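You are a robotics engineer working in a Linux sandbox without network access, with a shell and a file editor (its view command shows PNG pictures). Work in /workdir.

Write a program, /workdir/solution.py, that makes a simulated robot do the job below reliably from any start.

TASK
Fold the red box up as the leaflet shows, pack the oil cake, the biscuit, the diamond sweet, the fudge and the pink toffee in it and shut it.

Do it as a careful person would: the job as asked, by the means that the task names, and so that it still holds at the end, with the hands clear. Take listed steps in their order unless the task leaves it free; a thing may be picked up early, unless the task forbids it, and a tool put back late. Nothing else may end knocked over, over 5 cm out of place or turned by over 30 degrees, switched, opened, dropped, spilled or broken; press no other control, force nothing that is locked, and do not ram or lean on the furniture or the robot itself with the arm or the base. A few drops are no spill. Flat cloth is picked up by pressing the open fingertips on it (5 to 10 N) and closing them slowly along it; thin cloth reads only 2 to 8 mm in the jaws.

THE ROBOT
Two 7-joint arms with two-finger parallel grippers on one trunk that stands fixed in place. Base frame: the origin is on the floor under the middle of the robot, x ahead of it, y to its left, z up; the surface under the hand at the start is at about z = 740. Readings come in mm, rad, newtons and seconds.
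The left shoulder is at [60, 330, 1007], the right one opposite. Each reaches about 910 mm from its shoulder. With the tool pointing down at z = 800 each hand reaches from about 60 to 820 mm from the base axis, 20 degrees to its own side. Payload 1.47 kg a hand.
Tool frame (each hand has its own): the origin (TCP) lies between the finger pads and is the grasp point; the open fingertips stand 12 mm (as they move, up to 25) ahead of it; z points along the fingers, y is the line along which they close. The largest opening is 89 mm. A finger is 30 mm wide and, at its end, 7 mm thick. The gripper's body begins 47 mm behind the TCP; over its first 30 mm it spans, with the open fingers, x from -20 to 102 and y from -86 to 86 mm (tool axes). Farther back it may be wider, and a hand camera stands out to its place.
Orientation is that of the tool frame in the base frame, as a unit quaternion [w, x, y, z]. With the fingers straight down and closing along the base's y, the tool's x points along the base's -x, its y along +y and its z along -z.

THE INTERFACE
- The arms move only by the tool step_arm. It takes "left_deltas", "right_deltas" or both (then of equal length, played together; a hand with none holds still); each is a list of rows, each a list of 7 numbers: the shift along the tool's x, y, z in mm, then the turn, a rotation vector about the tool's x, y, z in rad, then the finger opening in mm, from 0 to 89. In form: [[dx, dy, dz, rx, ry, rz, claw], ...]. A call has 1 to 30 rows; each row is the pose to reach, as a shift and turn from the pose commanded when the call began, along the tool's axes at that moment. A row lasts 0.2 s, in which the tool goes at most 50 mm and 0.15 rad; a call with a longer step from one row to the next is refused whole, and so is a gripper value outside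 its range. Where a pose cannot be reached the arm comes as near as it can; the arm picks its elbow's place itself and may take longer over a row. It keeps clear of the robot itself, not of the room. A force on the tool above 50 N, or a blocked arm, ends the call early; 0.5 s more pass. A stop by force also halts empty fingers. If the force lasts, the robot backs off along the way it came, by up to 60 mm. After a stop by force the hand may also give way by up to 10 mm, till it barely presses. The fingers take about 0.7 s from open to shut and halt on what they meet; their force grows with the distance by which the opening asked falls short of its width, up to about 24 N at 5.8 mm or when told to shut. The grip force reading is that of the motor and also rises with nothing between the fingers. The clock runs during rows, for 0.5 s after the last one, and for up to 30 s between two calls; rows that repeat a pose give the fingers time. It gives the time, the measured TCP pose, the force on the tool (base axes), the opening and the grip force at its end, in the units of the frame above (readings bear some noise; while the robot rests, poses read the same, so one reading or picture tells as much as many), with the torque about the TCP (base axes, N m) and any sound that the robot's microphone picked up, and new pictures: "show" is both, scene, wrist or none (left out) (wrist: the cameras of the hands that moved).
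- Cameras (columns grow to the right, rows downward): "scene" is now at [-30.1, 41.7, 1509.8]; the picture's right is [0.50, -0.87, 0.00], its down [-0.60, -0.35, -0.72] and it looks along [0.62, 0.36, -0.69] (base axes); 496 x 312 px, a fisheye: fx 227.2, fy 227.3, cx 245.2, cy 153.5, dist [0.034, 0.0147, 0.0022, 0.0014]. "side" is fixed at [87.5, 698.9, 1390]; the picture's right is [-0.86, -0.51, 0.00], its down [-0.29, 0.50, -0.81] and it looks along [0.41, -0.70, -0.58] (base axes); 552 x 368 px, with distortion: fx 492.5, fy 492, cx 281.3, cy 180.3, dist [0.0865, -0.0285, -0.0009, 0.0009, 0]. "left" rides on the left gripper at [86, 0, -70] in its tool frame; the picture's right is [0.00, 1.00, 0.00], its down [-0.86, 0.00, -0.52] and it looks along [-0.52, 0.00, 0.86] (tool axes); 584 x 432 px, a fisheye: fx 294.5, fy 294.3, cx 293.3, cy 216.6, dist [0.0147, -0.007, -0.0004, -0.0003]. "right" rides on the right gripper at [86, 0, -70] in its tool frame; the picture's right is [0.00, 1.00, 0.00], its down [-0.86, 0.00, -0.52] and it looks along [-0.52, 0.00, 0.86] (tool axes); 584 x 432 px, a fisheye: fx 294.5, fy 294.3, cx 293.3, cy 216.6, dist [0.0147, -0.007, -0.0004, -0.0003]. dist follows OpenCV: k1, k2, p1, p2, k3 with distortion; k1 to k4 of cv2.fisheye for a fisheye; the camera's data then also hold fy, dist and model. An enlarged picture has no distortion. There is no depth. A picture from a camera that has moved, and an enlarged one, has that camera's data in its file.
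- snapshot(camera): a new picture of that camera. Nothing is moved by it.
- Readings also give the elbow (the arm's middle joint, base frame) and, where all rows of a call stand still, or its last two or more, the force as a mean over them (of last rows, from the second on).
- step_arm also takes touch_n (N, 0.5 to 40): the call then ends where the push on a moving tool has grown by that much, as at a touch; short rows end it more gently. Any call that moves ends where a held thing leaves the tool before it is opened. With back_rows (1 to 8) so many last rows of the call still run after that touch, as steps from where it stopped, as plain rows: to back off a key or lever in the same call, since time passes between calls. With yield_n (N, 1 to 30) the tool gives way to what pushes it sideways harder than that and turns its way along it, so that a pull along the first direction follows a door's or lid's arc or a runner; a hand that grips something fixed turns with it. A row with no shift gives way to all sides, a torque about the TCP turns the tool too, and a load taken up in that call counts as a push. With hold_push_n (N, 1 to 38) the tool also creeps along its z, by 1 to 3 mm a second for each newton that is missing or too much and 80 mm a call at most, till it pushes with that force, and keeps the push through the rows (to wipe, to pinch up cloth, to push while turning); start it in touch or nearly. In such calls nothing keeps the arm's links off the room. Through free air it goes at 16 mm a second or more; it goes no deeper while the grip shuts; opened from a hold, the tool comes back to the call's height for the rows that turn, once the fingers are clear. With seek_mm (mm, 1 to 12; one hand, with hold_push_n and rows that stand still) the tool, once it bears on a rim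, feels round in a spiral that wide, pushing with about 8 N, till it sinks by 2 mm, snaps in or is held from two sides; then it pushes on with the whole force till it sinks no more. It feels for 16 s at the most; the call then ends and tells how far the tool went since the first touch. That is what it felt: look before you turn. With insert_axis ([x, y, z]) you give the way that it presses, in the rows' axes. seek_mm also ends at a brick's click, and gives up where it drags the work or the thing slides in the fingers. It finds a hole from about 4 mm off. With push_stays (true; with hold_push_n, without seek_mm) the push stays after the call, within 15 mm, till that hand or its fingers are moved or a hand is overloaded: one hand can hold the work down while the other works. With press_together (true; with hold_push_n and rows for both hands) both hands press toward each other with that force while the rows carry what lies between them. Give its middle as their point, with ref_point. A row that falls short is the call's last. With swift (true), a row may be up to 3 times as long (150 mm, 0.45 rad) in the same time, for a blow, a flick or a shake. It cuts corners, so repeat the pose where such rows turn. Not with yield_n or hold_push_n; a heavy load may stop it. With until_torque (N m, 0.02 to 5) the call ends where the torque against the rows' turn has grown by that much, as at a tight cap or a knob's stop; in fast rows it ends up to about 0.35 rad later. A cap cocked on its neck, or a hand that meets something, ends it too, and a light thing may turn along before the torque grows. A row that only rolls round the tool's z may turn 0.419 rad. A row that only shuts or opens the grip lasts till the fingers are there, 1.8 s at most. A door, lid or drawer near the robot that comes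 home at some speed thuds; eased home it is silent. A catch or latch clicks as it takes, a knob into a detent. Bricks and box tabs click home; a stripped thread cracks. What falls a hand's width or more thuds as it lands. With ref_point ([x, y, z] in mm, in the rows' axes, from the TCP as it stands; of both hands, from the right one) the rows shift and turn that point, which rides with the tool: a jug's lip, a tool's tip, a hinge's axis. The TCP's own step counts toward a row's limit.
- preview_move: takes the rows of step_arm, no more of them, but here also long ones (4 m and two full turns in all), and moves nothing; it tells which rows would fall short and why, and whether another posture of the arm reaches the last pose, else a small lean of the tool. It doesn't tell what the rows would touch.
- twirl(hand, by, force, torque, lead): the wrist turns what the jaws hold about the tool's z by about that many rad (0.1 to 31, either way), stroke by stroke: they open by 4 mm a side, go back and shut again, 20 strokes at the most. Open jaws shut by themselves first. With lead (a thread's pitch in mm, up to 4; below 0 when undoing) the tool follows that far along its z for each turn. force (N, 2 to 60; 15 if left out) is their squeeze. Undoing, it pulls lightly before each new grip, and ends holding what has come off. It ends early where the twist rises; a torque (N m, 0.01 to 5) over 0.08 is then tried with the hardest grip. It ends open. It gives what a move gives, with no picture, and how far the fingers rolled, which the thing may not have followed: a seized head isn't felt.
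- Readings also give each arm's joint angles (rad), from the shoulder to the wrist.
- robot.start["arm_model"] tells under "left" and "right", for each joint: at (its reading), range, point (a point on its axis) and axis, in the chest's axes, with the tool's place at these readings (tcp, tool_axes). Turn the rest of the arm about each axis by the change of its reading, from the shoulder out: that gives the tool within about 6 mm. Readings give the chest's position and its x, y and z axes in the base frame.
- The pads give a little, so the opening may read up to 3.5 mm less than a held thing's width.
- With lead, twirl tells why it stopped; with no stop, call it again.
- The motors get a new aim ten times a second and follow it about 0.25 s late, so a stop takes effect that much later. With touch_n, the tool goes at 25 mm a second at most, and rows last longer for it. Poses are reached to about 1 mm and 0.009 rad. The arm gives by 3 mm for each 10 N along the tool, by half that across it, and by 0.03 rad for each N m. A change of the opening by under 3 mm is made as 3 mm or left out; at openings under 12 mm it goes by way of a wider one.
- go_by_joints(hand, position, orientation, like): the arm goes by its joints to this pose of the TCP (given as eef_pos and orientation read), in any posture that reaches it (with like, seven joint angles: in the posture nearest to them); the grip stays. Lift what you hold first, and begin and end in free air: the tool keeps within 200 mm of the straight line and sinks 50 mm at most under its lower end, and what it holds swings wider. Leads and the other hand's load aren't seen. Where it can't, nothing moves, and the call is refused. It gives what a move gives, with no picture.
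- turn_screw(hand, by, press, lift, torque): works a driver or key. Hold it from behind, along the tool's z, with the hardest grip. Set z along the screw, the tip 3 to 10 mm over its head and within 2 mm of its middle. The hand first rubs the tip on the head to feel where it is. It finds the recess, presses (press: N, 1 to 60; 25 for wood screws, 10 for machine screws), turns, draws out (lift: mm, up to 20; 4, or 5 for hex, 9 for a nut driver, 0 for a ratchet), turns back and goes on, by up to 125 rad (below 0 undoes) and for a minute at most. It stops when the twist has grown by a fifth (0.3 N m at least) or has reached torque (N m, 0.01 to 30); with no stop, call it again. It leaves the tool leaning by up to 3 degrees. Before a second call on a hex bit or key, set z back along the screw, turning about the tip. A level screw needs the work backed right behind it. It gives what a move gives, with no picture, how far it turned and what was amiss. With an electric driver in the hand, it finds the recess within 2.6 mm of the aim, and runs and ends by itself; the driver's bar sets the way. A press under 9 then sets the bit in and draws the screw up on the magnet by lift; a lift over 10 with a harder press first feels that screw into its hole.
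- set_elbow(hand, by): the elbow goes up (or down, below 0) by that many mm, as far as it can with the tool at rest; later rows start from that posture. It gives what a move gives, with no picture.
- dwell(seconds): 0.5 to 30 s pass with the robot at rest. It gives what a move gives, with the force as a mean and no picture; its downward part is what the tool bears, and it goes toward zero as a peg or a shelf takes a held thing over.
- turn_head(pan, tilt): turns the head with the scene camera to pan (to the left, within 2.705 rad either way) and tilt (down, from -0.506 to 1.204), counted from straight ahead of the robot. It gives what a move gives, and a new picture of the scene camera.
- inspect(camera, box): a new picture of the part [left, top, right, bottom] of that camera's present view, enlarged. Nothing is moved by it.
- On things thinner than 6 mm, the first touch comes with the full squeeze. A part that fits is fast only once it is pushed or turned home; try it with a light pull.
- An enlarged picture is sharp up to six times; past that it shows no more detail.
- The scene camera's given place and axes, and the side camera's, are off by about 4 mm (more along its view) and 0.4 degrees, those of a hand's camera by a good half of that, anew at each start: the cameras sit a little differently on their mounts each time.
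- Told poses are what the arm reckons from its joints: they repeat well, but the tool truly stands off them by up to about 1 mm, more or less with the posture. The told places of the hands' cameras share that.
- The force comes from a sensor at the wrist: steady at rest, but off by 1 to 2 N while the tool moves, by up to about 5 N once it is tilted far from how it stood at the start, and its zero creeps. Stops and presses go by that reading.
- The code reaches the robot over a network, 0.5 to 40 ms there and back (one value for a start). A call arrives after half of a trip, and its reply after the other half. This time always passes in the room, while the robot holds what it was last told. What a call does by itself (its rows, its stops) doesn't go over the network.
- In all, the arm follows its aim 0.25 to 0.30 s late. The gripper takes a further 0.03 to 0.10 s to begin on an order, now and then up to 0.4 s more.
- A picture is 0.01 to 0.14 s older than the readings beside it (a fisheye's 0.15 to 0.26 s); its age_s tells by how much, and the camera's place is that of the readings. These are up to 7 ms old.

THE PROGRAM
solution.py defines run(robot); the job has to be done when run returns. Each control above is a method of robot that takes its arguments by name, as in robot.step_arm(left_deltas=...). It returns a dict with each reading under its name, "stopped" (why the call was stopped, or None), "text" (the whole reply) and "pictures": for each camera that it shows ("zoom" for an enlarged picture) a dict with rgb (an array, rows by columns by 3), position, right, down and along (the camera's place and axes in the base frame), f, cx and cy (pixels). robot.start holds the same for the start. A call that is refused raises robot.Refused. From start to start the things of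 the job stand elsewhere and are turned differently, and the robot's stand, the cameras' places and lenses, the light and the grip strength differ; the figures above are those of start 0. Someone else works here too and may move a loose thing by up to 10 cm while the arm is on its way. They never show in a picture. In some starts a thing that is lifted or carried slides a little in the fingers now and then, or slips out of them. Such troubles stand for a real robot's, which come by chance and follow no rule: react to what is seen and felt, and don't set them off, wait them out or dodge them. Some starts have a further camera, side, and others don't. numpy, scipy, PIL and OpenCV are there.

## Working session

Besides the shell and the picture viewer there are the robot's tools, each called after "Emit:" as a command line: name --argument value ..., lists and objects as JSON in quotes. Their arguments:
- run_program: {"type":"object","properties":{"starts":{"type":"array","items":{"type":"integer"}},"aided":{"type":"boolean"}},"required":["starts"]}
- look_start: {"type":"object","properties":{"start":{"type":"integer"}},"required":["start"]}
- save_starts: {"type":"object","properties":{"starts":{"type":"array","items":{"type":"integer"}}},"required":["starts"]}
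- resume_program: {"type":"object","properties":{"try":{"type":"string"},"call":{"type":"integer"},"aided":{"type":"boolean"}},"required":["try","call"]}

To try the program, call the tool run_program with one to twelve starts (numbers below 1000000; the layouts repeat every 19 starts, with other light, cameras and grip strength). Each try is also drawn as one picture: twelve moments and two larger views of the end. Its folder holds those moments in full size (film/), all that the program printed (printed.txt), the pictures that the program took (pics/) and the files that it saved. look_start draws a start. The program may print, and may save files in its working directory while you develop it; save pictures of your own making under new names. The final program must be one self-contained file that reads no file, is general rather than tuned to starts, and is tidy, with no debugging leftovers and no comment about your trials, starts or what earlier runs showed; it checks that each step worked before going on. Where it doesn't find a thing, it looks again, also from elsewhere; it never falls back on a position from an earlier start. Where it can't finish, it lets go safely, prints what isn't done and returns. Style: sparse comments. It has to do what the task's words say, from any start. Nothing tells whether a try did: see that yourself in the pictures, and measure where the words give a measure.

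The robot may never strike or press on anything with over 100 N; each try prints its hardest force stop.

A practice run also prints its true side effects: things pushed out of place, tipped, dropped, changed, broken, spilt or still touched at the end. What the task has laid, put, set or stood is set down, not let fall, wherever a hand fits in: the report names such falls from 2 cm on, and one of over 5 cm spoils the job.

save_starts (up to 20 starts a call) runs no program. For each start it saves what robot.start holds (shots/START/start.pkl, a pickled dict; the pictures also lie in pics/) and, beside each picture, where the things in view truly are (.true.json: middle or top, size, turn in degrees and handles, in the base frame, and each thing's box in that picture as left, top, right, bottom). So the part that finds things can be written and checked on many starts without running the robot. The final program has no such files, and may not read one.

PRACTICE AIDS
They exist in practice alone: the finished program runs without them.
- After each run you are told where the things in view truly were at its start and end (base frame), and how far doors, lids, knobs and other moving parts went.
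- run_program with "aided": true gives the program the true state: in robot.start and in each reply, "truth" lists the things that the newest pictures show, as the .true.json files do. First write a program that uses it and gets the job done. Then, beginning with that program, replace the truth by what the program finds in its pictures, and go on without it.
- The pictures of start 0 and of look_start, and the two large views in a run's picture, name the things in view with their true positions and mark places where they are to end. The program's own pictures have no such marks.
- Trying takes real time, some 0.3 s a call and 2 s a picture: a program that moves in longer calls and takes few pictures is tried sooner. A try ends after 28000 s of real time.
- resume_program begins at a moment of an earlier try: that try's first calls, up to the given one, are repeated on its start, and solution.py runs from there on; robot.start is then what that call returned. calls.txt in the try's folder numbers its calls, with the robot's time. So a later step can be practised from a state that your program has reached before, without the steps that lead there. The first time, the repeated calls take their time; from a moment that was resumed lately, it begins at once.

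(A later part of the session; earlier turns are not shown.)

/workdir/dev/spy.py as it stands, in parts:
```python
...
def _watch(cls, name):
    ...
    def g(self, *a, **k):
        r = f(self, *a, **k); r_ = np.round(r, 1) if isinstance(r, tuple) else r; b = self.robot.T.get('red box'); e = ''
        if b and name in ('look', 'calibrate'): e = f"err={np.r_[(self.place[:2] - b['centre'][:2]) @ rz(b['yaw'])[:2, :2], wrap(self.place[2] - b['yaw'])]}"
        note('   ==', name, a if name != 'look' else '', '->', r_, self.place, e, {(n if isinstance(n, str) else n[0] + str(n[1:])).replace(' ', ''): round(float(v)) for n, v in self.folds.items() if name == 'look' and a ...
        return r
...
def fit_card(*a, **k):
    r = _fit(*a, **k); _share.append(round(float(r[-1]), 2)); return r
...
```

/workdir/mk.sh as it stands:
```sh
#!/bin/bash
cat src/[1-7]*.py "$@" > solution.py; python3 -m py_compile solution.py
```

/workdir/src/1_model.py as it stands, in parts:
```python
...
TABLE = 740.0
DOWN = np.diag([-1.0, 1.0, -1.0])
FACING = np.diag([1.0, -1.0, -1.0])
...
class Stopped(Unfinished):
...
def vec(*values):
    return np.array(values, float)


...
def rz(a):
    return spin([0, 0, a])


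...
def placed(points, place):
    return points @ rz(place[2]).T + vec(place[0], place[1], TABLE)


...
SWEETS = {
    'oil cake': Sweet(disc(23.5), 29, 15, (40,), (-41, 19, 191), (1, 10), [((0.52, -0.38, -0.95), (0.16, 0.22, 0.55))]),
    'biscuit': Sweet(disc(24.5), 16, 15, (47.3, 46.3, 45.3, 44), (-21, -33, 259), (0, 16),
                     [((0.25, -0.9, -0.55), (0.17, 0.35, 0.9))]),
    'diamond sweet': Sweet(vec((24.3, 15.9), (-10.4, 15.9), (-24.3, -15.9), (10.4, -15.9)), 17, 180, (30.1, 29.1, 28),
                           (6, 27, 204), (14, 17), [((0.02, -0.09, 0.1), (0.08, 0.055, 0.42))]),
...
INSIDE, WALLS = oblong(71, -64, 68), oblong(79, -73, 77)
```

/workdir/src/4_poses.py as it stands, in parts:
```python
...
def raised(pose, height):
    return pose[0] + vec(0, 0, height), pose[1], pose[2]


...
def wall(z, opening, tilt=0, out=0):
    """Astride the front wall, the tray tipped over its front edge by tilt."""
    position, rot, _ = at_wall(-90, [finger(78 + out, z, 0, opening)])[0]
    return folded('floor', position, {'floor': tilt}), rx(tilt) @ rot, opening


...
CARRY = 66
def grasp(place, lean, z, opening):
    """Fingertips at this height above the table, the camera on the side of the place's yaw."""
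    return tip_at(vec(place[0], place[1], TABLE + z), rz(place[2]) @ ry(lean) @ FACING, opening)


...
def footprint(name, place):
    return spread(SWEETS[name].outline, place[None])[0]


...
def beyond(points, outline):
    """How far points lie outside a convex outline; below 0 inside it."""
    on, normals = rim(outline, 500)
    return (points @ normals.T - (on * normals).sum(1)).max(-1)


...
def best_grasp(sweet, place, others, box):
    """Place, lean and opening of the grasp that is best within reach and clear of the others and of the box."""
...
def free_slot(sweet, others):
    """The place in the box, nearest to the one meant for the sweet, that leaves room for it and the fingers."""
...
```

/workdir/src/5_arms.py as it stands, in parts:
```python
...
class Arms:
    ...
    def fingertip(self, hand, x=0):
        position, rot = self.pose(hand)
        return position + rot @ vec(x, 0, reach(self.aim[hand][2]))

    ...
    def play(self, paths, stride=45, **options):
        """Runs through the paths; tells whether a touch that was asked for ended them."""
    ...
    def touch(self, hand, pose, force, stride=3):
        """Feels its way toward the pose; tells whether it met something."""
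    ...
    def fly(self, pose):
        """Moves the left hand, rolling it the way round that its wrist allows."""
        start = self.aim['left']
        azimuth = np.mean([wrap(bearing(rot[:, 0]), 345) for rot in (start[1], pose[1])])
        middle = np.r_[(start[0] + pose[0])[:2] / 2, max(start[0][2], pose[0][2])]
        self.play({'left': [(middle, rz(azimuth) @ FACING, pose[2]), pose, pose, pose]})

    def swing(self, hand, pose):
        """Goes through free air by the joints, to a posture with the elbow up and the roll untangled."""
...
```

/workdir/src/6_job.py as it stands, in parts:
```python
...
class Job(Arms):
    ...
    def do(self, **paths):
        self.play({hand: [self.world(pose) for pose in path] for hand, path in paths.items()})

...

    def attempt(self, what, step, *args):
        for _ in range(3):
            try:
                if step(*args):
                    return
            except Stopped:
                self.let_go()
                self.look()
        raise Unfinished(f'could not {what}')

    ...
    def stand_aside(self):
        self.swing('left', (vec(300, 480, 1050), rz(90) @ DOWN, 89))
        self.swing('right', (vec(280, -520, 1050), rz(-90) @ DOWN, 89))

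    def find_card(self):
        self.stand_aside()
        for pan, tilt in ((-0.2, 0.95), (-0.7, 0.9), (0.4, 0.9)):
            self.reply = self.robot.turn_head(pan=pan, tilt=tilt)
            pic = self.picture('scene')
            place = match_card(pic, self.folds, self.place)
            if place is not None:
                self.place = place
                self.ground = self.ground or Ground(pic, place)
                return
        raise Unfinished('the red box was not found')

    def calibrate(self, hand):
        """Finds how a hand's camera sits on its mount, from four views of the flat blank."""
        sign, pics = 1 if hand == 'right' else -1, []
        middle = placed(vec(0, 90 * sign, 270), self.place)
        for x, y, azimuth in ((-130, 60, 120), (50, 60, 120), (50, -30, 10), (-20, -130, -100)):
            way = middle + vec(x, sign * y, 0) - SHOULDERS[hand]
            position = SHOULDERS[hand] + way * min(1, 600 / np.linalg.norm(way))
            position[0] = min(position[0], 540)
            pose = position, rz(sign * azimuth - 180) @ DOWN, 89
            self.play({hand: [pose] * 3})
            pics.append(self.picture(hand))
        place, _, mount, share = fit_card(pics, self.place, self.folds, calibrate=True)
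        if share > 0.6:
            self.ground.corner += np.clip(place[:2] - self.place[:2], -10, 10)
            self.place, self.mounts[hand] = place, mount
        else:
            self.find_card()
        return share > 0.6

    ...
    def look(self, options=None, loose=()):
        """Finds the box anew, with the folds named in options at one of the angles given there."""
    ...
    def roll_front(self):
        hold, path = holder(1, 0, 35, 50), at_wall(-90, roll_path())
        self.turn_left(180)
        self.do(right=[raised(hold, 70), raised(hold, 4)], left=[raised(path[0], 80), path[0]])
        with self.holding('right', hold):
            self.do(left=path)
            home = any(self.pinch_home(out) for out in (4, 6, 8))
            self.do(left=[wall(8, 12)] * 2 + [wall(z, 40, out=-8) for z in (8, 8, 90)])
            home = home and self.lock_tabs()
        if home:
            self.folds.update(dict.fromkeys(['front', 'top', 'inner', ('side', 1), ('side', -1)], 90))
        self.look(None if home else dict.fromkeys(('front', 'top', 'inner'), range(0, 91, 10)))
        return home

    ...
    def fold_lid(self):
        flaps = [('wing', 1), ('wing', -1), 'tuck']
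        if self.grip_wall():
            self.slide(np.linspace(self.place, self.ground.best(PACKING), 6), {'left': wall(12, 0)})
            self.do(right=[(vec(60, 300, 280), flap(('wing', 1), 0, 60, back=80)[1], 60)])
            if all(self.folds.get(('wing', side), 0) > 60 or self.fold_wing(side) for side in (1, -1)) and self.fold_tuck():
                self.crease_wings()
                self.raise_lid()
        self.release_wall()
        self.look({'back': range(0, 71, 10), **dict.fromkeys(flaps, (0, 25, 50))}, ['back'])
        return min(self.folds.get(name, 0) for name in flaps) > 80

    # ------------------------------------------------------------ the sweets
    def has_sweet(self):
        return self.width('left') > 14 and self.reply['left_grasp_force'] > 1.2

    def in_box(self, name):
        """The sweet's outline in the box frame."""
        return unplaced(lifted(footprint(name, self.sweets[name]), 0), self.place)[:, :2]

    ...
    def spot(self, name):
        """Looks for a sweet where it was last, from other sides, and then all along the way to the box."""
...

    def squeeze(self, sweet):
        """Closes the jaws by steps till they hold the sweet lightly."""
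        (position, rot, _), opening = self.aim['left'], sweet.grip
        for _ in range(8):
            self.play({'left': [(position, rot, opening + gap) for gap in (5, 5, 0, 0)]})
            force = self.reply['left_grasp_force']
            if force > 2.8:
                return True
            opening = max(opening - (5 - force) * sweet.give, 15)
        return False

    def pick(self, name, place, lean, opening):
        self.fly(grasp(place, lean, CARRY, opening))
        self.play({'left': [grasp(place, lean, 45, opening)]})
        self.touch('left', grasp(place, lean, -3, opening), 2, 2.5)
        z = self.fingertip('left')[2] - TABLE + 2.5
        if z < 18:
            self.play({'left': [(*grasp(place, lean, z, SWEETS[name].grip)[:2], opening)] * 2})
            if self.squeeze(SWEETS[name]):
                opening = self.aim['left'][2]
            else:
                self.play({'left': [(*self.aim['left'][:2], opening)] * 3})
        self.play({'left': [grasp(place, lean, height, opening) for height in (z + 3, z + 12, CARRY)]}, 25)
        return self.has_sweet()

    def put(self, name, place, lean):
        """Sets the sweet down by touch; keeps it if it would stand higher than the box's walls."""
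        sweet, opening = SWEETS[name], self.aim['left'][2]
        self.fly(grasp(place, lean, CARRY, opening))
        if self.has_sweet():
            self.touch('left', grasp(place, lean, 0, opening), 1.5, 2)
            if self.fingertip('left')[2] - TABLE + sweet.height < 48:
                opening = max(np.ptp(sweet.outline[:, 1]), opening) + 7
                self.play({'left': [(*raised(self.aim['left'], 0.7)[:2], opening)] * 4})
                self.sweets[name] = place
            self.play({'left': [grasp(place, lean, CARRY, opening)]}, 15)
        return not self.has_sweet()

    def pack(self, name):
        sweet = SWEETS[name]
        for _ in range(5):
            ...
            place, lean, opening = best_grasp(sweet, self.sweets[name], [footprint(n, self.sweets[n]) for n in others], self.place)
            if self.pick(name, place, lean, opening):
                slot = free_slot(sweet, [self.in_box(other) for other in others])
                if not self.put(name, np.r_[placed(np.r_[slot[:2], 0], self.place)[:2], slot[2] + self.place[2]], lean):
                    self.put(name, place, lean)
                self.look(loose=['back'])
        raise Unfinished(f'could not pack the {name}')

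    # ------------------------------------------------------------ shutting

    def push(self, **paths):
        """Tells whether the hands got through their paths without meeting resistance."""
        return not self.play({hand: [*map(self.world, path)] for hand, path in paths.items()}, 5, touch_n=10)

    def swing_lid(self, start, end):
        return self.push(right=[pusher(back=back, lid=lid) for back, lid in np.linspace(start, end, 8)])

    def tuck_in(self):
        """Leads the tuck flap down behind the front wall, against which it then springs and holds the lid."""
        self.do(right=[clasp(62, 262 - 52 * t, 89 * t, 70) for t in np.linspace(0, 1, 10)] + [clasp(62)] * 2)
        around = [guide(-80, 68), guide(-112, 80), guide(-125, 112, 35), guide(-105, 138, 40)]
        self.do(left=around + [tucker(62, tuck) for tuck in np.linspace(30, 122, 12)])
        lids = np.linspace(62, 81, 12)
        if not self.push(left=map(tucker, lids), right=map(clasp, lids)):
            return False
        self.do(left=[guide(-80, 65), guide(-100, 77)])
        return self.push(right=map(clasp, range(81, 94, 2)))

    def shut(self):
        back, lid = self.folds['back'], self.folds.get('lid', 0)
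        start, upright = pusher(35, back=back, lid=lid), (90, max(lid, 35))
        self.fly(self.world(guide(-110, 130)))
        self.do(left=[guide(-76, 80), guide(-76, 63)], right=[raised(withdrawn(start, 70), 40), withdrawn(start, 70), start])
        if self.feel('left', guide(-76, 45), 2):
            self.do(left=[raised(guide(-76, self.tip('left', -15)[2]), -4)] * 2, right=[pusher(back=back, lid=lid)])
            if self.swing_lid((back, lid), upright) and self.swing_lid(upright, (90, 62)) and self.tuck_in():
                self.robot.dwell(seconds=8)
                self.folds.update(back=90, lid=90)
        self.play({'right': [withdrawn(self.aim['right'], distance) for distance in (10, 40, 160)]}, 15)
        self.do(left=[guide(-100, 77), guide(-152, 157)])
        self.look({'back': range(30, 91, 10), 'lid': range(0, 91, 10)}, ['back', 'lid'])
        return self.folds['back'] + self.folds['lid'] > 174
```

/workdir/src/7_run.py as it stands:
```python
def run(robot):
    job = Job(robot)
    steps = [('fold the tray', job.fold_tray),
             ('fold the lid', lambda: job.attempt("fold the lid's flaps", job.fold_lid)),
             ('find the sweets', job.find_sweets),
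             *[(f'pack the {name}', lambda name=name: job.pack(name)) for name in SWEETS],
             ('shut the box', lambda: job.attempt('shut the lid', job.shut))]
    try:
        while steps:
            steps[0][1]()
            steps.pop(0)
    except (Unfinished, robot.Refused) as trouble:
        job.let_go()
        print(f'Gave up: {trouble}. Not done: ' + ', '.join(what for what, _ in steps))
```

```bash
cd /workdir; python3 - <<'E'
import sys; sys.path.insert(0,'dev'); from sub import *
sub('6',"self.swing('right', (vec(280, -520, 1050), rz(-90) @ DOWN, 89))","self.swing('right', (vec(280, -520, 1050), FACING, 89))")
sub('6',"""        middle = placed(vec(0, 90 * sign, 270), self.place)
""","""        middle = placed(vec(0, 90 * sign, 270), self.place)
        self.stand_aside()
""")
sub('6',"""        place, _, mount, share = fit_card(pics, self.place, self.folds, calibrate=True)
""","""        self.stand_aside()
        place, _, mount, share = fit_card(pics, self.place, self.folds, calibrate=True)
""")
sub('6',"self.do(left=[wall(8, 12)] * 2 + [wall(z, 40, out=-8) for z in (8, 8, 90)])","self.do(left=[wall(8, 12)] * 2 + [wall(z, 70, out=-22) for z in (8, 8, 8, 90)])")
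sub('6',"""        self.look({'back': range(0, 71, 10), **dict.fromkeys(flaps, (0, 25, 50))}, ['back'])
        return min(self.folds.get(name, 0) for name in flaps) > 80
""","""        self.look({'back': range(0, 71, 10), **dict.fromkeys(flaps, (0, 20, 40))}, ['back'])
        return all(self.folds.get(name, 0) > least for name, least in zip(flaps, (80, 80, 50)))
""")
cut('6','    def squeeze','    # ------------------------------------------------------------ shutting','''    def squeeze(self, sweet):
        """Closes the jaws by steps till they hold the sweet lightly."""
        position, rot, _ = self.aim['left']
        for opening in sweet.grips:
            self.play({'left': [(position, rot, opening + gap) for gap in (5, 5, 0, 0)]})
            if self.reply['left_grasp_force'] > 2.8:
                break
        return self.has_sweet()

    def pick(self, sweet, place, lean, opening):
        self.fly(grasp(place, lean, CARRY, opening))
        self.play({'left': [grasp(place, lean, 45, opening)]})
        self.touch('left', grasp(place, lean, -3, opening), 2, 2.5)
        z, held = self.fingertip('left')[2] - TABLE + 2.5, False
        if z < 18:
            around = (*grasp(place, lean, z, sweet.grips[0])[:2], opening)
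            self.play({'left': [around] * 2})
            held = self.squeeze(sweet)
            if not held:
                self.play({'left': [around] * 3})
        self.play({'left': [grasp(place, lean, height, self.aim['left'][2]) for height in (z + 3, z + 12, CARRY)]}, 25)
        return held

    def put(self, name, place, lean):
        """Sets the sweet down by touch; keeps it if it would stand higher than the box's walls."""
        sweet, opening = SWEETS[name], self.aim['left'][2]
        self.fly(grasp(place, lean, CARRY, opening))
        if self.has_sweet():
            self.sweets[name] = place
        self.touch('left', grasp(place, lean, 0, opening), 1.5, 2)
        if self.fingertip('left')[2] - TABLE + sweet.height < 48:
            opening = np.ptp(sweet.outline[:, 1]) + 7
            self.play({'left': [(*raised(self.aim['left'], 0.7)[:2], opening)] * 4})
        self.play({'left': [grasp(place, lean, CARRY, opening)]}, 15)
        return not self.has_sweet()

    def is_packed(self, name):
        self.spot(name)
        return beyond(self.in_box(name), INSIDE).max() < 3

    def pack(self, name):
        if self.is_packed(name):
            return True
        sweet, others = SWEETS[name], [other for other in SWEETS if other != name]
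        place, lean, opening = best_grasp(sweet, self.sweets[name], [footprint(n, self.sweets[n]) for n in others], self.place)
        if not self.pick(sweet, place, lean, opening):
            return False
        slot = free_slot(sweet, [self.in_box(other) for other in others])
        slot = np.r_[placed(np.r_[slot[:2], 0], self.place)[:2], slot[2] + self.place[2]]
        if not self.put(name, slot, lean) and not self.put(name, place, lean):
            raise Stopped(f'there was no room for the {name}')
        self.look(loose=['back'])
        return self.is_packed(name)

''')
sub('6',"""    def attempt(self, what, step, *args):
        for _ in range(3):""","""    def attempt(self, what, step, *args):
        for _ in range(5):""")
sub('6',"return self.push(right=map(clasp, range(81, 94, 2)))","return self.push(right=map(clasp, np.linspace(81, 92, 6)))")
sub('6',"self.folds['lid'] > 174","self.folds['lid'] > 168")
sub('7',"lambda name=name: job.pack(name))","lambda name=name: job.attempt(f'pack the {name}', job.pack, name))")
s=open('dev/spy.py').read()
s=s.replace("a if name != 'look' else ''","a if name not in ('look', 'pick') else ''")
open('dev/spy.py','w').write(s)
E
./mk.sh dev/spy.py; time python3 dev/mock.py 0 2>&1 | tail -5; grep -n "give\b\|\.tone\b\|\.grip\b" src/*.py
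```

```text
   == let_go () -> None [ 418.8 -127.5  183.8]   
   == let_go () -> None [ 414.5 -125.5  184.6]   
real 4
Gave up: could not pack the oil cake. Not done: pack the oil cake, pack the biscuit, pack the diamond sweet, pack the fudge, pack the pink toffee, shut the box
0 631 {}
real	0m5.478s
user	0m4.633s
sys	0m0.326s
```

Emit:
run_program --starts '[10,12,13,15,18,5,2,9]' --aided true

```text
start 10: the program ran to its end; ended at 708 s after 316 calls; force stops 0; side effects: none; picture: runs/068_start10/film.png
truly, at the start (base frame, mm): red box middle [451.0, -76.0, 741.0], turned -124.0 degrees; oil cake middle [757.0, 173.0, 762.0], turned 92.0 degrees; red box inside top [452.0, -77.0, 743.0], turned -124.0 degrees; biscuit middle [718.0, 100.0, 756.0], turned 92.0 degrees; diamond sweet middle [675.0, 171.0, 756.0], turned 100.0 degrees; fudge middle [636.0, 98.0, 758.0], turned 176.0 degrees; pink toffee middle [593.0, 168.0, 757.0], turned 85.0 degrees; cotton wick middle [445.0, 302.0, 757.0], turned 90.0 degrees; cotton wick middle [495.0, 302.0, 757.0], turned 90.0 degrees; oil cup middle [492.0, 374.0, 751.0], turned 90.0 degrees; cotton wick middle [545.0, 302.0, 757.0], turned 90.0 degrees; red box front wall middle [362.0, -17.0, 741.0], turned to -0.0 degrees (shut 90.0, open 0.0); oil cup middle [440.0, 450.0, 751.0], turned 90.0 degrees; red box wall top middle [339.0, -1.0, 741.0], turned to -0.0 degrees (shut 90.0, open 0.0); cotton wick middle [595.0, 302.0, 757.0], turned 90.0 degrees; red box right front ear middle [302.0, -104.0, 741.0], turned to -0.0 degrees (shut 90.0, open 0.0)
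truly, at the end (base frame, mm): red box middle [450.0, -130.0, 741.0], turned -180.0 degrees; oil cake middle [492.0, -146.0, 757.0], turned 148.0 degrees; red box inside top [450.0, -132.0, 743.0], turned -180.0 degrees; biscuit middle [470.0, -93.0, 751.0], turned -99.0 degrees; diamond sweet middle [444.0, -154.0, 751.0], turned -122.0 degrees; fudge middle [412.0, -99.0, 753.0], turned 179.0 degrees; pink toffee middle [403.0, -156.0, 752.0], turned -180.0 degrees; red box lid middle [450.0, -137.0, 791.0], turned to 92.8 degrees (shut 90.0, open 0.0); red box right lid wing middle [374.0, -134.0, 771.0], turned to 94.2 degrees (shut 90.0, open 0.0); red box right side middle [368.0, -130.0, 767.0], turned to 89.3 degrees (shut 90.0, open 0.0); red box right back ear middle [396.0, -209.0, 767.0], turned to 89.4 degrees (shut 90.0, open 0.0); red box back wall middle [450.0, -213.0, 767.0], turned to 87.9 degrees (shut 90.0, open 0.0); red box wall top middle [450.0, -52.0, 792.0], turned to 88.4 degrees (shut 90.0, open 0.0); red box right front ear middle [397.0, -52.0, 767.0], turned to 89.6 degrees (shut 90.0, open 0.0); red box lid flap middle [450.0, -60.0, 769.0], turned to 87.0 degrees (shut 90.0, open 0.0); red box inner wall middle [450.0, -56.0, 767.0], turned to 90.8 degrees (shut 90.0, open 0.0)
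truly, parts that move: red box front wall turns from 90 (shut) to 0 (open) degrees: -0 at the start, -0 to 90.6 on the way, 89.4 at the end; red box wall top turns from 90 (shut) to 0 (open) degrees: -0 at the start, -0 to 92 on the way, 88.4 at the end; red box right front ear turns from 90 (shut) to 0 (open) degrees: -0 at the start, -39.2 to 150.8 on the way, 89.6 at the end; red box right side turns from 90 (shut) to 0 (open) degrees: -0 at the start, -0 to 149.5 on the way, 89.3 at the end; red box inner wall turns from 90 (shut) to 0 (open) degrees: -0 at the start, -0 to 109.2 on the way, 90.8 at the end; red box left front ear turns from 90 (shut) to 0 (open) degrees: -0 at the start, -27.9 to 149.1 on the way, 89.6 at the end; red box left side turns from 90 (shut) to 0 (open) degrees: -0 at the start, -0 to 146.8 on the way, 89.2 at the end; red box back wall turns from 90 (shut) to 0 (open) degrees: -0 at the start, -0 to 90.5 on the way, 87.9 at the end

start 12: the program ran to its end; ended at 746 s after 344 calls; force stops 0; side effects: none; picture: runs/068_start12/film.png
truly, at the start (base frame, mm): red box middle [376.0, -167.0, 741.0], turned -100.0 degrees; oil cake middle [387.0, 79.0, 762.0], turned -106.0 degrees; red box inside top [378.0, -167.0, 743.0], turned -100.0 degrees; biscuit middle [446.0, 137.0, 756.0], turned -106.0 degrees; diamond sweet middle [466.0, 57.0, 756.0], turned -98.0 degrees; fudge middle [525.0, 115.0, 758.0], turned -22.0 degrees; pink toffee middle [545.0, 35.0, 757.0], turned -113.0 degrees; red box back wall middle [481.0, -185.0, 741.0], turned to -0.0 degrees (shut 90.0, open 0.0); cotton wick middle [395.0, 252.0, 757.0], turned 90.0 degrees; cotton wick middle [445.0, 252.0, 757.0], turned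 90.0 degrees; red box right side middle [358.0, -272.0, 741.0], turned to 0.0 degrees (shut 90.0, open 0.0); red box right back ear middle [462.0, -290.0, 741.0], turned to 0.0 degrees (shut 90.0, open 0.0); cotton wick middle [495.0, 252.0, 757.0], turned 90.0 degrees; red box left side middle [394.0, -62.0, 741.0], turned to -0.0 degrees (shut 90.0, open 0.0); oil cup middle [442.0, 324.0, 751.0], turned 90.0 degrees; red box left back ear middle [499.0, -80.0, 741.0], turned to 0.0 degrees (shut 90.0, open 0.0)
truly, at the end (base frame, mm): red box middle [451.0, -143.0, 741.0], turned -180.0 degrees; oil cake middle [495.0, -160.0, 757.0], turned -4.0 degrees; red box inside top [451.0, -144.0, 743.0], turned -180.0 degrees; biscuit middle [471.0, -108.0, 751.0], turned 64.0 degrees; diamond sweet middle [445.0, -169.0, 751.0], turned 58.0 degrees; fudge middle [414.0, -113.0, 753.0], turned -1.0 degrees; pink toffee middle [405.0, -171.0, 752.0], turned 1.0 degrees; red box lid middle [452.0, -150.0, 790.0], turned to 93.3 degrees (shut 90.0, open 0.0); red box right lid wing middle [375.0, -147.0, 771.0], turned to 92.4 degrees (shut 90.0, open 0.0); red box right side middle [370.0, -143.0, 767.0], turned to 90.0 degrees (shut 90.0, open 0.0); red box right back ear middle [398.0, -221.0, 766.0], turned to 89.4 degrees (shut 90.0, open 0.0); red box back wall middle [452.0, -225.0, 767.0], turned to 87.5 degrees (shut 90.0, open 0.0); red box wall top middle [451.0, -64.0, 792.0], turned to 85.3 degrees (shut 90.0, open 0.0); red box right front ear middle [399.0, -65.0, 767.0], turned to 89.6 degrees (shut 90.0, open 0.0); red box lid flap middle [451.0, -72.0, 769.0], turned to 86.4 degrees (shut 90.0, open 0.0); red box inner wall middle [451.0, -68.0, 767.0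], turned to 93.9 degrees (shut 90.0, open 0.0)
truly, parts that move: red box back wall turns from 90 (shut) to 0 (open) degrees: -0 at the start, -0.1 to 90.5 on the way, 87.5 at the end; red box right side turns from 90 (shut) to 0 (open) degrees: 0 at the start, 0 to 157.9 on the way, 90 at the end; red box right back ear turns from 90 (shut) to 0 (open) degrees: 0 at the start, -68.9 to 155.8 on the way, 89.4 at the end; red box left side turns from 90 (shut) to 0 (open) degrees: -0 at the start, -0 to 147.7 on the way, 89.6 at the end; red box left back ear turns from 90 (shut) to 0 (open) degrees: 0 at the start, -31.6 to 151.1 on the way, 89.4 at the end; red box front wall turns from 90 (shut) to 0 (open) degrees: -0 at the start, -0 to 90.6 on the way, 89.4 at the end; red box lid turns from 90 (shut) to 0 (open) degrees: 0 at the start, -0.7 to 93.3 on the way, 93.3 at the end; red box right front ear turns from 90 (shut) to 0 (open) degrees: -0 at the start, -68.9 to 148.9 on the way, 89.6 at the end

start 13: the program ran to its end; ended at 699 s after 321 calls; force stops 0; side effects: none; picture: runs/068_start13/film.png
truly, at the start (base frame, mm): red box middle [402.0, -33.0, 741.0], turned -98.0 degrees; oil cake middle [599.0, 198.0, 762.0], turned 68.0 degrees; red box inside top [404.0, -33.0, 743.0], turned -98.0 degrees; biscuit middle [534.0, 147.0, 756.0], turned 68.0 degrees; diamond sweet middle [523.0, 229.0, 756.0], turned 76.0 degrees; fudge middle [458.0, 177.0, 758.0], turned 152.0 degrees; pink toffee middle [447.0, 259.0, 757.0], turned 61.0 degrees; red box back wall middle [508.0, -47.0, 741.0], turned to -0.0 degrees (shut 90.0, open 0.0); red box right back ear middle [493.0, -153.0, 741.0], turned to 0.0 degrees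 (shut 90.0, open 0.0); red box right side middle [388.0, -139.0, 741.0], turned to -0.0 degrees (shut 90.0, open 0.0); red box lid middle [609.0, -61.0, 741.0], turned to 0.0 degrees (shut 90.0, open 0.0); red box right lid wing middle [599.0, -157.0, 741.0], turned to 0.0 degrees (shut 90.0, open 0.0); red box left back ear middle [522.0, 58.0, 741.0], turned to 0.0 degrees (shut 90.0, open 0.0); red box left side middle [417.0, 73.0, 741.0], turned to -0.0 degrees (shut 90.0, open 0.0); red box front wall middle [296.0, -18.0, 741.0], turned to -0.0 degrees (shut 90.0, open 0.0); red box right front ear middle [281.0, -124.0, 741.0], turned to -0.0 degrees (shut 90.0, open 0.0)
truly, at the end (base frame, mm): red box middle [451.0, -130.0, 741.0], turned -180.0 degrees; oil cake middle [495.0, -148.0, 757.0], turned 169.0 degrees; red box inside top [451.0, -132.0, 743.0], turned -180.0 degrees; biscuit middle [472.0, -93.0, 751.0], turned -122.0 degrees; diamond sweet middle [444.0, -157.0, 751.0], turned -123.0 degrees; fudge middle [414.0, -101.0, 753.0], turned 179.0 degrees; pink toffee middle [405.0, -159.0, 752.0], turned -179.0 degrees; red box lid middle [451.0, -137.0, 789.0], turned to 93.9 degrees (shut 90.0, open 0.0); red box right lid wing middle [375.0, -135.0, 770.0], turned to 91.9 degrees (shut 90.0, open 0.0); red box right side middle [369.0, -131.0, 767.0], turned to 89.5 degrees (shut 90.0, open 0.0); red box right back ear middle [398.0, -209.0, 767.0], turned to 89.5 degrees (shut 90.0, open 0.0); red box back wall middle [452.0, -213.0, 767.0], turned to 87.6 degrees (shut 90.0, open 0.0); red box wall top middle [451.0, -52.0, 792.0], turned to 87.3 degrees (shut 90.0, open 0.0); red box right front ear middle [398.0, -52.0, 767.0], turned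 to 89.6 degrees (shut 90.0, open 0.0); red box lid flap middle [451.0, -60.0, 767.0], turned to 85.8 degrees (shut 90.0, open 0.0); red box inner wall middle [451.0, -55.0, 767.0], turned to 91.8 degrees (shut 90.0, open 0.0)
truly, parts that move: red box back wall turns from 90 (shut) to 0 (open) degrees: -0 at the start, -0.1 to 90.5 on the way, 87.6 at the end; red box right back ear turns from 90 (shut) to 0 (open) degrees: 0 at the start, -44.1 to 149.2 on the way, 89.5 at the end; red box right side turns from 90 (shut) to 0 (open) degrees: -0 at the start, -0 to 150.7 on the way, 89.5 at the end; red box lid turns from 90 (shut) to 0 (open) degrees: 0 at the start, -0.4 to 93.9 on the way, 93.9 at the end; red box right lid wing turns from 90 (shut) to 0 (open) degrees: 0 at the start, 0 to 155.1 on the way, 91.9 at the end; red box left back ear turns from 90 (shut) to 0 (open) degrees: 0 at the start, -28.6 to 149.3 on the way, 89.5 at the end; red box left side turns from 90 (shut) to 0 (open) degrees: -0 at the start, -0 to 147 on the way, 89.1 at the end; red box front wall turns from 90 (shut) to 0 (open) degrees: -0 at the start, -0 to 90.6 on the way, 89.4 at the end

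start 15: the program ran to its end; ended at 712 s after 317 calls; force stops 0; side effects: none; picture: runs/068_start15/film.png
truly, at the start (base frame, mm): red box middle [509.0, -204.0, 742.0], turned 167.0 degrees; oil cake middle [456.0, 61.0, 762.0], turned -73.0 degrees; red box inside top [508.0, -206.0, 743.0], turned 167.0 degrees; biscuit middle [475.0, 142.0, 756.0], turned -73.0 degrees; diamond sweet middle [535.0, 85.0, 756.0], turned -65.0 degrees; fudge middle [554.0, 166.0, 758.0], turned 11.0 degrees; pink toffee middle [614.0, 108.0, 757.0], turned -80.0 degrees; red box right side middle [404.0, -181.0, 742.0], turned to -0.0 degrees (shut 90.0, open 0.0); red box right back ear middle [382.0, -285.0, 742.0], turned to 0.0 degrees (shut 90.0, open 0.0); red box right front ear middle [428.0, -76.0, 742.0], turned to 0.2 degrees (shut 90.0, open 0.0); red box back wall middle [485.0, -308.0, 742.0], turned to -0.2 degrees (shut 90.0, open 0.0); red box front wall middle [532.0, -100.0, 742.0], turned to 0.3 degrees (shut 90.0, open 0.0); leaf-lined board middle [525.0, 119.0, 744.0], turned -73.0 degrees; cotton wick middle [445.0, 302.0, 757.0], turned 90.0 degrees; cotton wick middle [395.0, 302.0, 757.0], turned 90.0 degrees; red box wall top middle [538.0, -72.0, 742.0], turned to 0.0 degrees (shut 90.0, open 0.0)
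truly, at the end (base frame, mm): red box middle [451.0, -130.0, 741.0], turned -180.0 degrees; oil cake middle [494.0, -147.0, 757.0], turned 28.0 degrees; red box inside top [451.0, -132.0, 743.0], turned -180.0 degrees; biscuit middle [471.0, -94.0, 751.0], turned 96.0 degrees; diamond sweet middle [444.0, -155.0, 751.0], turned 58.0 degrees; fudge middle [411.0, -100.0, 753.0], turned 179.0 degrees; pink toffee middle [404.0, -157.0, 752.0], turned 0.0 degrees; red box lid middle [451.0, -137.0, 789.0], turned to 94.0 degrees (shut 90.0, open 0.0); red box right lid wing middle [374.0, -135.0, 769.0], turned to 91.7 degrees (shut 90.0, open 0.0); red box right side middle [369.0, -131.0, 767.0], turned to 89.6 degrees (shut 90.0, open 0.0); red box right back ear middle [397.0, -209.0, 767.0], turned to 89.5 degrees (shut 90.0, open 0.0); red box back wall middle [451.0, -213.0, 767.0], turned to 88.0 degrees (shut 90.0, open 0.0); red box wall top middle [451.0, -52.0, 792.0], turned to 86.9 degrees (shut 90.0, open 0.0); red box right front ear middle [398.0, -52.0, 767.0], turned to 89.6 degrees (shut 90.0, open 0.0); red box lid flap middle [451.0, -60.0, 766.0], turned to 85.8 degrees (shut 90.0, open 0.0); red box inner wall middle [451.0, -56.0, 767.0], turned to 92.3 degrees (shut 90.0, open 0.0)
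truly, parts that move: red box right side turns from 90 (shut) to 0 (open) degrees: -0 at the start, -0 to 147.2 on the way, 89.6 at the end; red box right back ear turns from 90 (shut) to 0 (open) degrees: 0 at the start, -29.5 to 151.5 on the way, 89.5 at the end; red box right front ear turns from 90 (shut) to 0 (open) degrees: 0.2 at the start, -29.6 to 151.2 on the way, 89.6 at the end; red box back wall turns from 90 (shut) to 0 (open) degrees: -0.2 at the start, -0.2 to 90.5 on the way, 88 at the end; red box front wall turns from 90 (shut) to 0 (open) degrees: 0.3 at the start, 0 to 90.6 on the way, 89.4 at the end; red box wall top turns from 90 (shut) to 0 (open) degrees: 0 at the start, 0 to 89.5 on the way, 86.9 at the end; red box left side turns from 90 (shut) to 0 (open) degrees: 0 at the start, 0 to 148.1 on the way, 89.1 at the end; red box right lid wing turns from 90 (shut) to 0 (open) degrees: -0 at the start, -0.3 to 154.1 on the way, 91.7 at the end

start 18: the program ran to its end; ended at 743 s after 336 calls; force stops 0; side effects: none; picture: runs/068_start18/film.png
truly, at the start (base frame, mm): red box middle [385.0, -151.0, 741.0], turned -115.0 degrees; oil cake middle [395.0, 141.0, 762.0], turned -112.0 degrees; red box inside top [387.0, -151.0, 743.0], turned -115.0 degrees; biscuit middle [461.0, 193.0, 756.0], turned -112.0 degrees; diamond sweet middle [471.0, 111.0, 756.0], turned -104.0 degrees; fudge middle [537.0, 162.0, 758.0], turned -28.0 degrees; pink toffee middle [547.0, 80.0, 757.0], turned -119.0 degrees; leaf-lined board middle [485.0, 144.0, 744.0], turned -112.0 degrees; red box lid middle [574.0, -240.0, 741.0], turned to 0.0 degrees (shut 90.0, open 0.0); cotton wick middle [495.0, 302.0, 757.0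], turned 90.0 degrees; cotton wick middle [445.0, 302.0, 757.0], turned 90.0 degrees; cotton wick middle [545.0, 302.0, 757.0], turned 90.0 degrees; red box back wall middle [482.0, -196.0, 741.0], turned to -0.0 degrees (shut 90.0, open 0.0); red box left lid wing middle [618.0, -154.0, 741.0], turned to 0.0 degrees (shut 90.0, open 0.0); cotton wick middle [395.0, 302.0, 757.0], turned 90.0 degrees; red box right lid wing middle [535.0, -328.0, 741.0], turned to 0.0 degrees (shut 90.0, open 0.0)
truly, at the end (base frame, mm): red box middle [451.0, -132.0, 741.0], turned 180.0 degrees; oil cake middle [492.0, -151.0, 757.0], turned -11.0 degrees; red box inside top [451.0, -133.0, 743.0], turned 180.0 degrees; biscuit middle [470.0, -99.0, 751.0], turned 62.0 degrees; diamond sweet middle [444.0, -159.0, 751.0], turned 57.0 degrees; fudge middle [411.0, -101.0, 753.0], turned -2.0 degrees; pink toffee middle [403.0, -160.0, 752.0], turned 0.0 degrees; red box lid middle [451.0, -138.0, 791.0], turned to 91.9 degrees (shut 90.0, open 0.0); red box right lid wing middle [375.0, -135.0, 772.0], turned to 93.0 degrees (shut 90.0, open 0.0); red box right side middle [369.0, -132.0, 767.0], turned to 89.3 degrees (shut 90.0, open 0.0); red box right back ear middle [397.0, -210.0, 767.0], turned to 89.5 degrees (shut 90.0, open 0.0); red box back wall middle [451.0, -214.0, 767.0], turned to 88.6 degrees (shut 90.0, open 0.0); red box wall top middle [451.0, -53.0, 792.0], turned to 88.5 degrees (shut 90.0, open 0.0); red box right front ear middle [398.0, -53.0, 767.0], turned to 89.6 degrees (shut 90.0, open 0.0); red box lid flap middle [451.0, -61.0, 770.0], turned to 88.0 degrees (shut 90.0, open 0.0); red box inner wall middle [451.0, -57.0, 767.0], turned to 90.7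 degrees (shut 90.0, open 0.0)
truly, parts that move: red box lid turns from 90 (shut) to 0 (open) degrees: 0 at the start, -0.7 to 91.9 on the way, 91.9 at the end; red box back wall turns from 90 (shut) to 0 (open) degrees: -0 at the start, -0 to 90.5 on the way, 88.6 at the end; red box left lid wing turns from 90 (shut) to 0 (open) degrees: 0 at the start, 0 to 160.1 on the way, 95.2 at the end; red box right lid wing turns from 90 (shut) to 0 (open) degrees: 0 at the start, 0 to 156.5 on the way, 93 at the end; red box lid flap turns from 90 (shut) to 0 (open) degrees: 0 at the start, 0 to 114.2 on the way, 88 at the end; red box left back ear turns from 90 (shut) to 0 (open) degrees: 0 at the start, -30.2 to 150.4 on the way, 89.5 at the end; red box right back ear turns from 90 (shut) to 0 (open) degrees: 0 at the start, -32.4 to 152.1 on the way, 89.5 at the end; red box left side turns from 90 (shut) to 0 (open) degrees: -0 at the start, -0 to 147.4 on the way, 89.3 at the end

start 5: the program ran to its end; ended at 565 s after 270 calls; force stops 0; side effects: none; picture: runs/068_start5/film.png
truly, at the start (base frame, mm): red box middle [357.0, -36.0, 741.0], turned -169.0 degrees; oil cake middle [502.0, 185.0, 762.0], turned -90.0 degrees; red box inside top [357.0, -38.0, 743.0], turned -169.0 degrees; biscuit middle [542.0, 257.0, 756.0], turned -90.0 degrees; diamond sweet middle [584.0, 186.0, 756.0], turned -82.0 degrees; fudge middle [624.0, 258.0, 758.0], turned -6.0 degrees; pink toffee middle [666.0, 187.0, 757.0], turned -97.0 degrees; red box left side middle [461.0, -16.0, 741.0], turned to -0.0 degrees (shut 90.0, open 0.0); red box left back ear middle [481.0, -120.0, 741.0], turned to 0.0 degrees (shut 90.0, open 0.0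); red box back wall middle [377.0, -141.0, 741.0], turned to -0.0 degrees (shut 90.0, open 0.0); red box left front ear middle [441.0, 90.0, 741.0], turned to -0.0 degrees (shut 90.0, open 0.0); red box left lid wing middle [491.0, -225.0, 741.0], turned to 0.0 degrees (shut 90.0, open 0.0); red box front wall middle [337.0, 69.0, 741.0], turned to -0.0 degrees (shut 90.0, open 0.0); red box lid middle [396.0, -241.0, 741.0], turned to 0.0 degrees (shut 90.0, open 0.0); red box wall top middle [331.0, 97.0, 741.0], turned to -0.0 degrees (shut 90.0, open 0.0); red box right side middle [252.0, -56.0, 741.0], turned to -0.0 degrees (shut 90.0, open 0.0)
truly, at the end (base frame, mm): red box middle [449.0, -132.0, 741.0], turned -180.0 degrees; oil cake middle [491.0, -150.0, 757.0], turned 12.0 degrees; red box inside top [449.0, -134.0, 743.0], turned -180.0 degrees; biscuit middle [469.0, -98.0, 751.0], turned 80.0 degrees; diamond sweet middle [552.0, 258.0, 756.0], turned -82.0 degrees; fudge middle [624.0, 258.0, 758.0], turned -6.0 degrees; pink toffee middle [666.0, 187.0, 757.0], turned -97.0 degrees; leaf-lined board middle [583.0, 222.0, 744.0], turned -90.0 degrees; red box lid flap middle [451.0, -370.0, 888.0], turned to 59.2 degrees (shut 90.0, open 0.0); cotton wick middle [545.0, 352.0, 757.0], turned 90.0 degrees; cotton wick middle [495.0, 352.0, 757.0], turned 90.0 degrees; cotton wick middle [445.0, 352.0, 757.0], turned 90.0 degrees; oil cup middle [496.0, 424.0, 751.0], turned 90.0 degrees; cotton wick middle [395.0, 352.0, 757.0], turned 90.0 degrees; cotton wick middle [345.0, 352.0, 757.0], turned 90.0 degrees; oil cup middle [392.0, 424.0, 751.0], turned 90.0 degrees
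truly, parts that move: red box left side turns from 90 (shut) to 0 (open) degrees: -0 at the start, -0 to 148.2 on the way, 89.1 at the end; red box left back ear turns from 90 (shut) to 0 (open) degrees: 0 at the start, -33.8 to 152.2 on the way, 85 at the end; red box back wall turns from 90 (shut) to 0 (open) degrees: -0 at the start, -0.1 to 38.4 on the way, 38.4 at the end; red box left front ear turns from 90 (shut) to 0 (open) degrees: -0 at the start, -33.9 to 151.1 on the way, 89.6 at the end; red box left lid wing turns from 90 (shut) to 0 (open) degrees: 0 at the start, -0.3 to 160.6 on the way, 95.6 at the end; red box front wall turns from 90 (shut) to 0 (open) degrees: -0 at the start, -0 to 90.6 on the way, 89.4 at the end; red box lid turns from 90 (shut) to 0 (open) degrees: 0 at the start, -0.8 to 14.4 on the way, -0.1 at the end; red box wall top turns from 90 (shut) to 0 (open) degrees: -0 at the start, -0 to 90.5 on the way, 87.7 at the end
Gave up: the diamond sweet was not found. Not done: pack the diamond sweet, pack the fudge, pack the pink toffee, shut the box

start 2: the program ran to its end; ended at 704 s after 315 calls; force stops 0; side effects: none; picture: runs/068_start2/film.png
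truly, at the start (base frame, mm): red box middle [536.0, -229.0, 741.0], turned -166.0 degrees; oil cake middle [587.0, 89.0, 762.0], turned 80.0 degrees; red box inside top [536.0, -231.0, 743.0], turned -166.0 degrees; biscuit middle [535.0, 25.0, 756.0], turned 80.0 degrees; diamond sweet middle [507.0, 103.0, 756.0], turned 88.0 degrees; fudge middle [454.0, 39.0, 758.0], turned 164.0 degrees; pink toffee middle [426.0, 117.0, 757.0], turned 73.0 degrees; red box right front ear middle [407.0, -150.0, 741.0], turned to -0.0 degrees (shut 90.0, open 0.0); red box front wall middle [511.0, -125.0, 741.0], turned to -0.0 degrees (shut 90.0, open 0.0); red box wall top middle [504.0, -98.0, 741.0], turned to -0.0 degrees (shut 90.0, open 0.0); red box right side middle [432.0, -254.0, 741.0], turned to -0.0 degrees (shut 90.0, open 0.0); red box inner wall middle [497.0, -71.0, 741.0], turned to 0.0 degrees (shut 90.0, open 0.0); cotton wick middle [445.0, 252.0, 757.0], turned 90.0 degrees; cotton wick middle [395.0, 252.0, 757.0], turned 90.0 degrees; cotton wick middle [495.0, 252.0, 757.0], turned 90.0 degrees; red box left front ear middle [614.0, -100.0, 741.0], turned to -0.0 degrees (shut 90.0, open 0.0)
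truly, at the end (base frame, mm): red box middle [450.0, -154.0, 741.0], turned -180.0 degrees; oil cake middle [488.0, -172.0, 757.0], turned -178.0 degrees; red box inside top [450.0, -156.0, 743.0], turned -180.0 degrees; biscuit middle [469.0, -119.0, 751.0], turned -111.0 degrees; diamond sweet middle [442.0, -180.0, 751.0], turned -123.0 degrees; fudge middle [410.0, -124.0, 753.0], turned 179.0 degrees; pink toffee middle [401.0, -182.0, 752.0], turned -179.0 degrees; red box lid middle [450.0, -161.0, 789.0], turned to 94.4 degrees (shut 90.0, open 0.0); red box right lid wing middle [374.0, -159.0, 769.0], turned to 95.0 degrees (shut 90.0, open 0.0); red box right side middle [368.0, -155.0, 767.0], turned to 89.6 degrees (shut 90.0, open 0.0); red box right back ear middle [396.0, -233.0, 767.0], turned to 89.5 degrees (shut 90.0, open 0.0); red box back wall middle [450.0, -237.0, 767.0], turned to 87.6 degrees (shut 90.0, open 0.0); red box wall top middle [449.0, -76.0, 792.0], turned to 85.7 degrees (shut 90.0, open 0.0); red box right front ear middle [340.0, -65.0, 766.0], turned to -67.7 degrees (shut 90.0, open 0.0); red box lid flap middle [449.0, -84.0, 765.0], turned to 85.3 degrees (shut 90.0, open 0.0); red box inner wall middle [449.0, -79.0, 767.0], turned to 93.5 degrees (shut 90.0, open 0.0)
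truly, parts that move: red box right front ear turns from 90 (shut) to 0 (open) degrees: -0 at the start, -73.6 to -0 on the way, -67.7 at the end; red box front wall turns from 90 (shut) to 0 (open) degrees: -0 at the start, -0 to 90.7 on the way, 89.4 at the end; red box wall top turns from 90 (shut) to 0 (open) degrees: -0 at the start, -0 to 87.6 on the way, 85.7 at the end; red box right side turns from 90 (shut) to 0 (open) degrees: -0 at the start, -0 to 157.6 on the way, 89.6 at the end; red box inner wall turns from 90 (shut) to 0 (open) degrees: 0 at the start, 0 to 109.2 on the way, 93.5 at the end; red box left front ear turns from 90 (shut) to 0 (open) degrees: -0 at the start, -30.2 to 150.2 on the way, 89.6 at the end; red box right lid wing turns from 90 (shut) to 0 (open) degrees: 0 at the start, -0.7 to 160.2 on the way, 95 at the end; red box right back ear turns from 90 (shut) to 0 (open) degrees: 0 at the start, -67.7 to 153.5 on the way, 89.5 at the end

start 9: the program did not end by itself; ended at 21719 s after 28213 calls; force stops 2, the hardest at 50 N; side effects: none; picture: runs/068_start9/film.png
truly, at the start (base frame, mm): red box middle [417.0, -115.0, 741.0], turned -110.0 degrees; oil cake middle [445.0, 86.0, 762.0], turned -101.0 degrees; red box inside top [419.0, -116.0, 743.0], turned -110.0 degrees; biscuit middle [499.0, 149.0, 756.0], turned -101.0 degrees; diamond sweet middle [525.0, 71.0, 756.0], turned -93.0 degrees; fudge middle [579.0, 134.0, 758.0], turned -17.0 degrees; pink toffee middle [606.0, 55.0, 757.0], turned -108.0 degrees; cotton wick middle [445.0, 252.0, 757.0], turned 90.0 degrees; cotton wick middle [395.0, 252.0, 757.0], turned 90.0 degrees; cotton wick middle [495.0, 252.0, 757.0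], turned 90.0 degrees; oil cup middle [442.0, 324.0, 751.0], turned 90.0 degrees; cotton wick middle [545.0, 252.0, 757.0], turned 90.0 degrees; leaf-lined board middle [532.0, 106.0, 744.0], turned -101.0 degrees; oil cup middle [546.0, 324.0, 751.0], turned 90.0 degrees; cotton wick middle [595.0, 252.0, 757.0], turned 90.0 degrees; red box back wall middle [518.0, -152.0, 741.0], turned to -0.0 degrees (shut 90.0, open 0.0)
truly, at the end (base frame, mm): red box middle [635.0, -315.0, 741.0], turned -162.0 degrees; oil cake middle [445.0, 86.0, 762.0], turned -101.0 degrees; red box inside top [636.0, -317.0, 743.0], turned -162.0 degrees; biscuit middle [499.0, 149.0, 756.0], turned -101.0 degrees; diamond sweet middle [525.0, 71.0, 756.0], turned -93.0 degrees; fudge middle [579.0, 134.0, 758.0], turned -17.0 degrees; pink toffee middle [606.0, 55.0, 757.0], turned -108.0 degrees; red box inner wall middle [588.0, -169.0, 771.0], turned to 35.1 degrees (shut 90.0, open 0.0); red box wall top middle [594.0, -187.0, 751.0], turned to 3.9 degrees (shut 90.0, open 0.0); red box left front ear middle [661.0, -220.0, 768.0], turned to 81.3 degrees (shut 90.0, open 0.0); red box front wall middle [602.0, -214.0, 746.0], turned to 10.0 degrees (shut 90.0, open 0.0); red box right front ear middle [505.0, -244.0, 755.0], turned to 1.7 degrees (shut 90.0, open 0.0); red box left side middle [714.0, -289.0, 767.0], turned to 86.3 degrees (shut 90.0, open 0.0); red box right back ear middle [578.0, -425.0, 777.0], turned to 72.0 degrees (shut 90.0, open 0.0); red box right side middle [537.0, -347.0, 755.0], turned to 31.9 degrees (shut 90.0, open 0.0); red box left back ear middle [713.0, -376.0, 768.0], turned to 81.7 degrees (shut 90.0, open 0.0)
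truly, parts that move: red box back wall turns from 90 (shut) to 0 (open) degrees: -0 at the start, -1.3 to 7.3 on the way, 0 at the end; red box right side turns from 90 (shut) to 0 (open) degrees: -0 at the start, -0 to 157.9 on the way, 31.9 at the end; red box right back ear turns from 90 (shut) to 0 (open) degrees: 0 at the start, -69 to 155.7 on the way, 72 at the end; red box left side turns from 90 (shut) to 0 (open) degrees: -0 at the start, -0 to 148.8 on the way, 86.3 at the end; red box front wall turns from 90 (shut) to 0 (open) degrees: -0 at the start, -1 to 36.1 on the way, 10 at the end; red box left back ear turns from 90 (shut) to 0 (open) degrees: 0 at the start, -36.2 to 150.5 on the way, 81.7 at the end; red box right front ear turns from 90 (shut) to 0 (open) degrees: -0 at the start, -69 to 37.8 on the way, 1.7 at the end; red box wall top turns from 90 (shut) to 0 (open) degrees: -0 at the start, -0.4 to 8.5 on the way, 3.9 at the end
```

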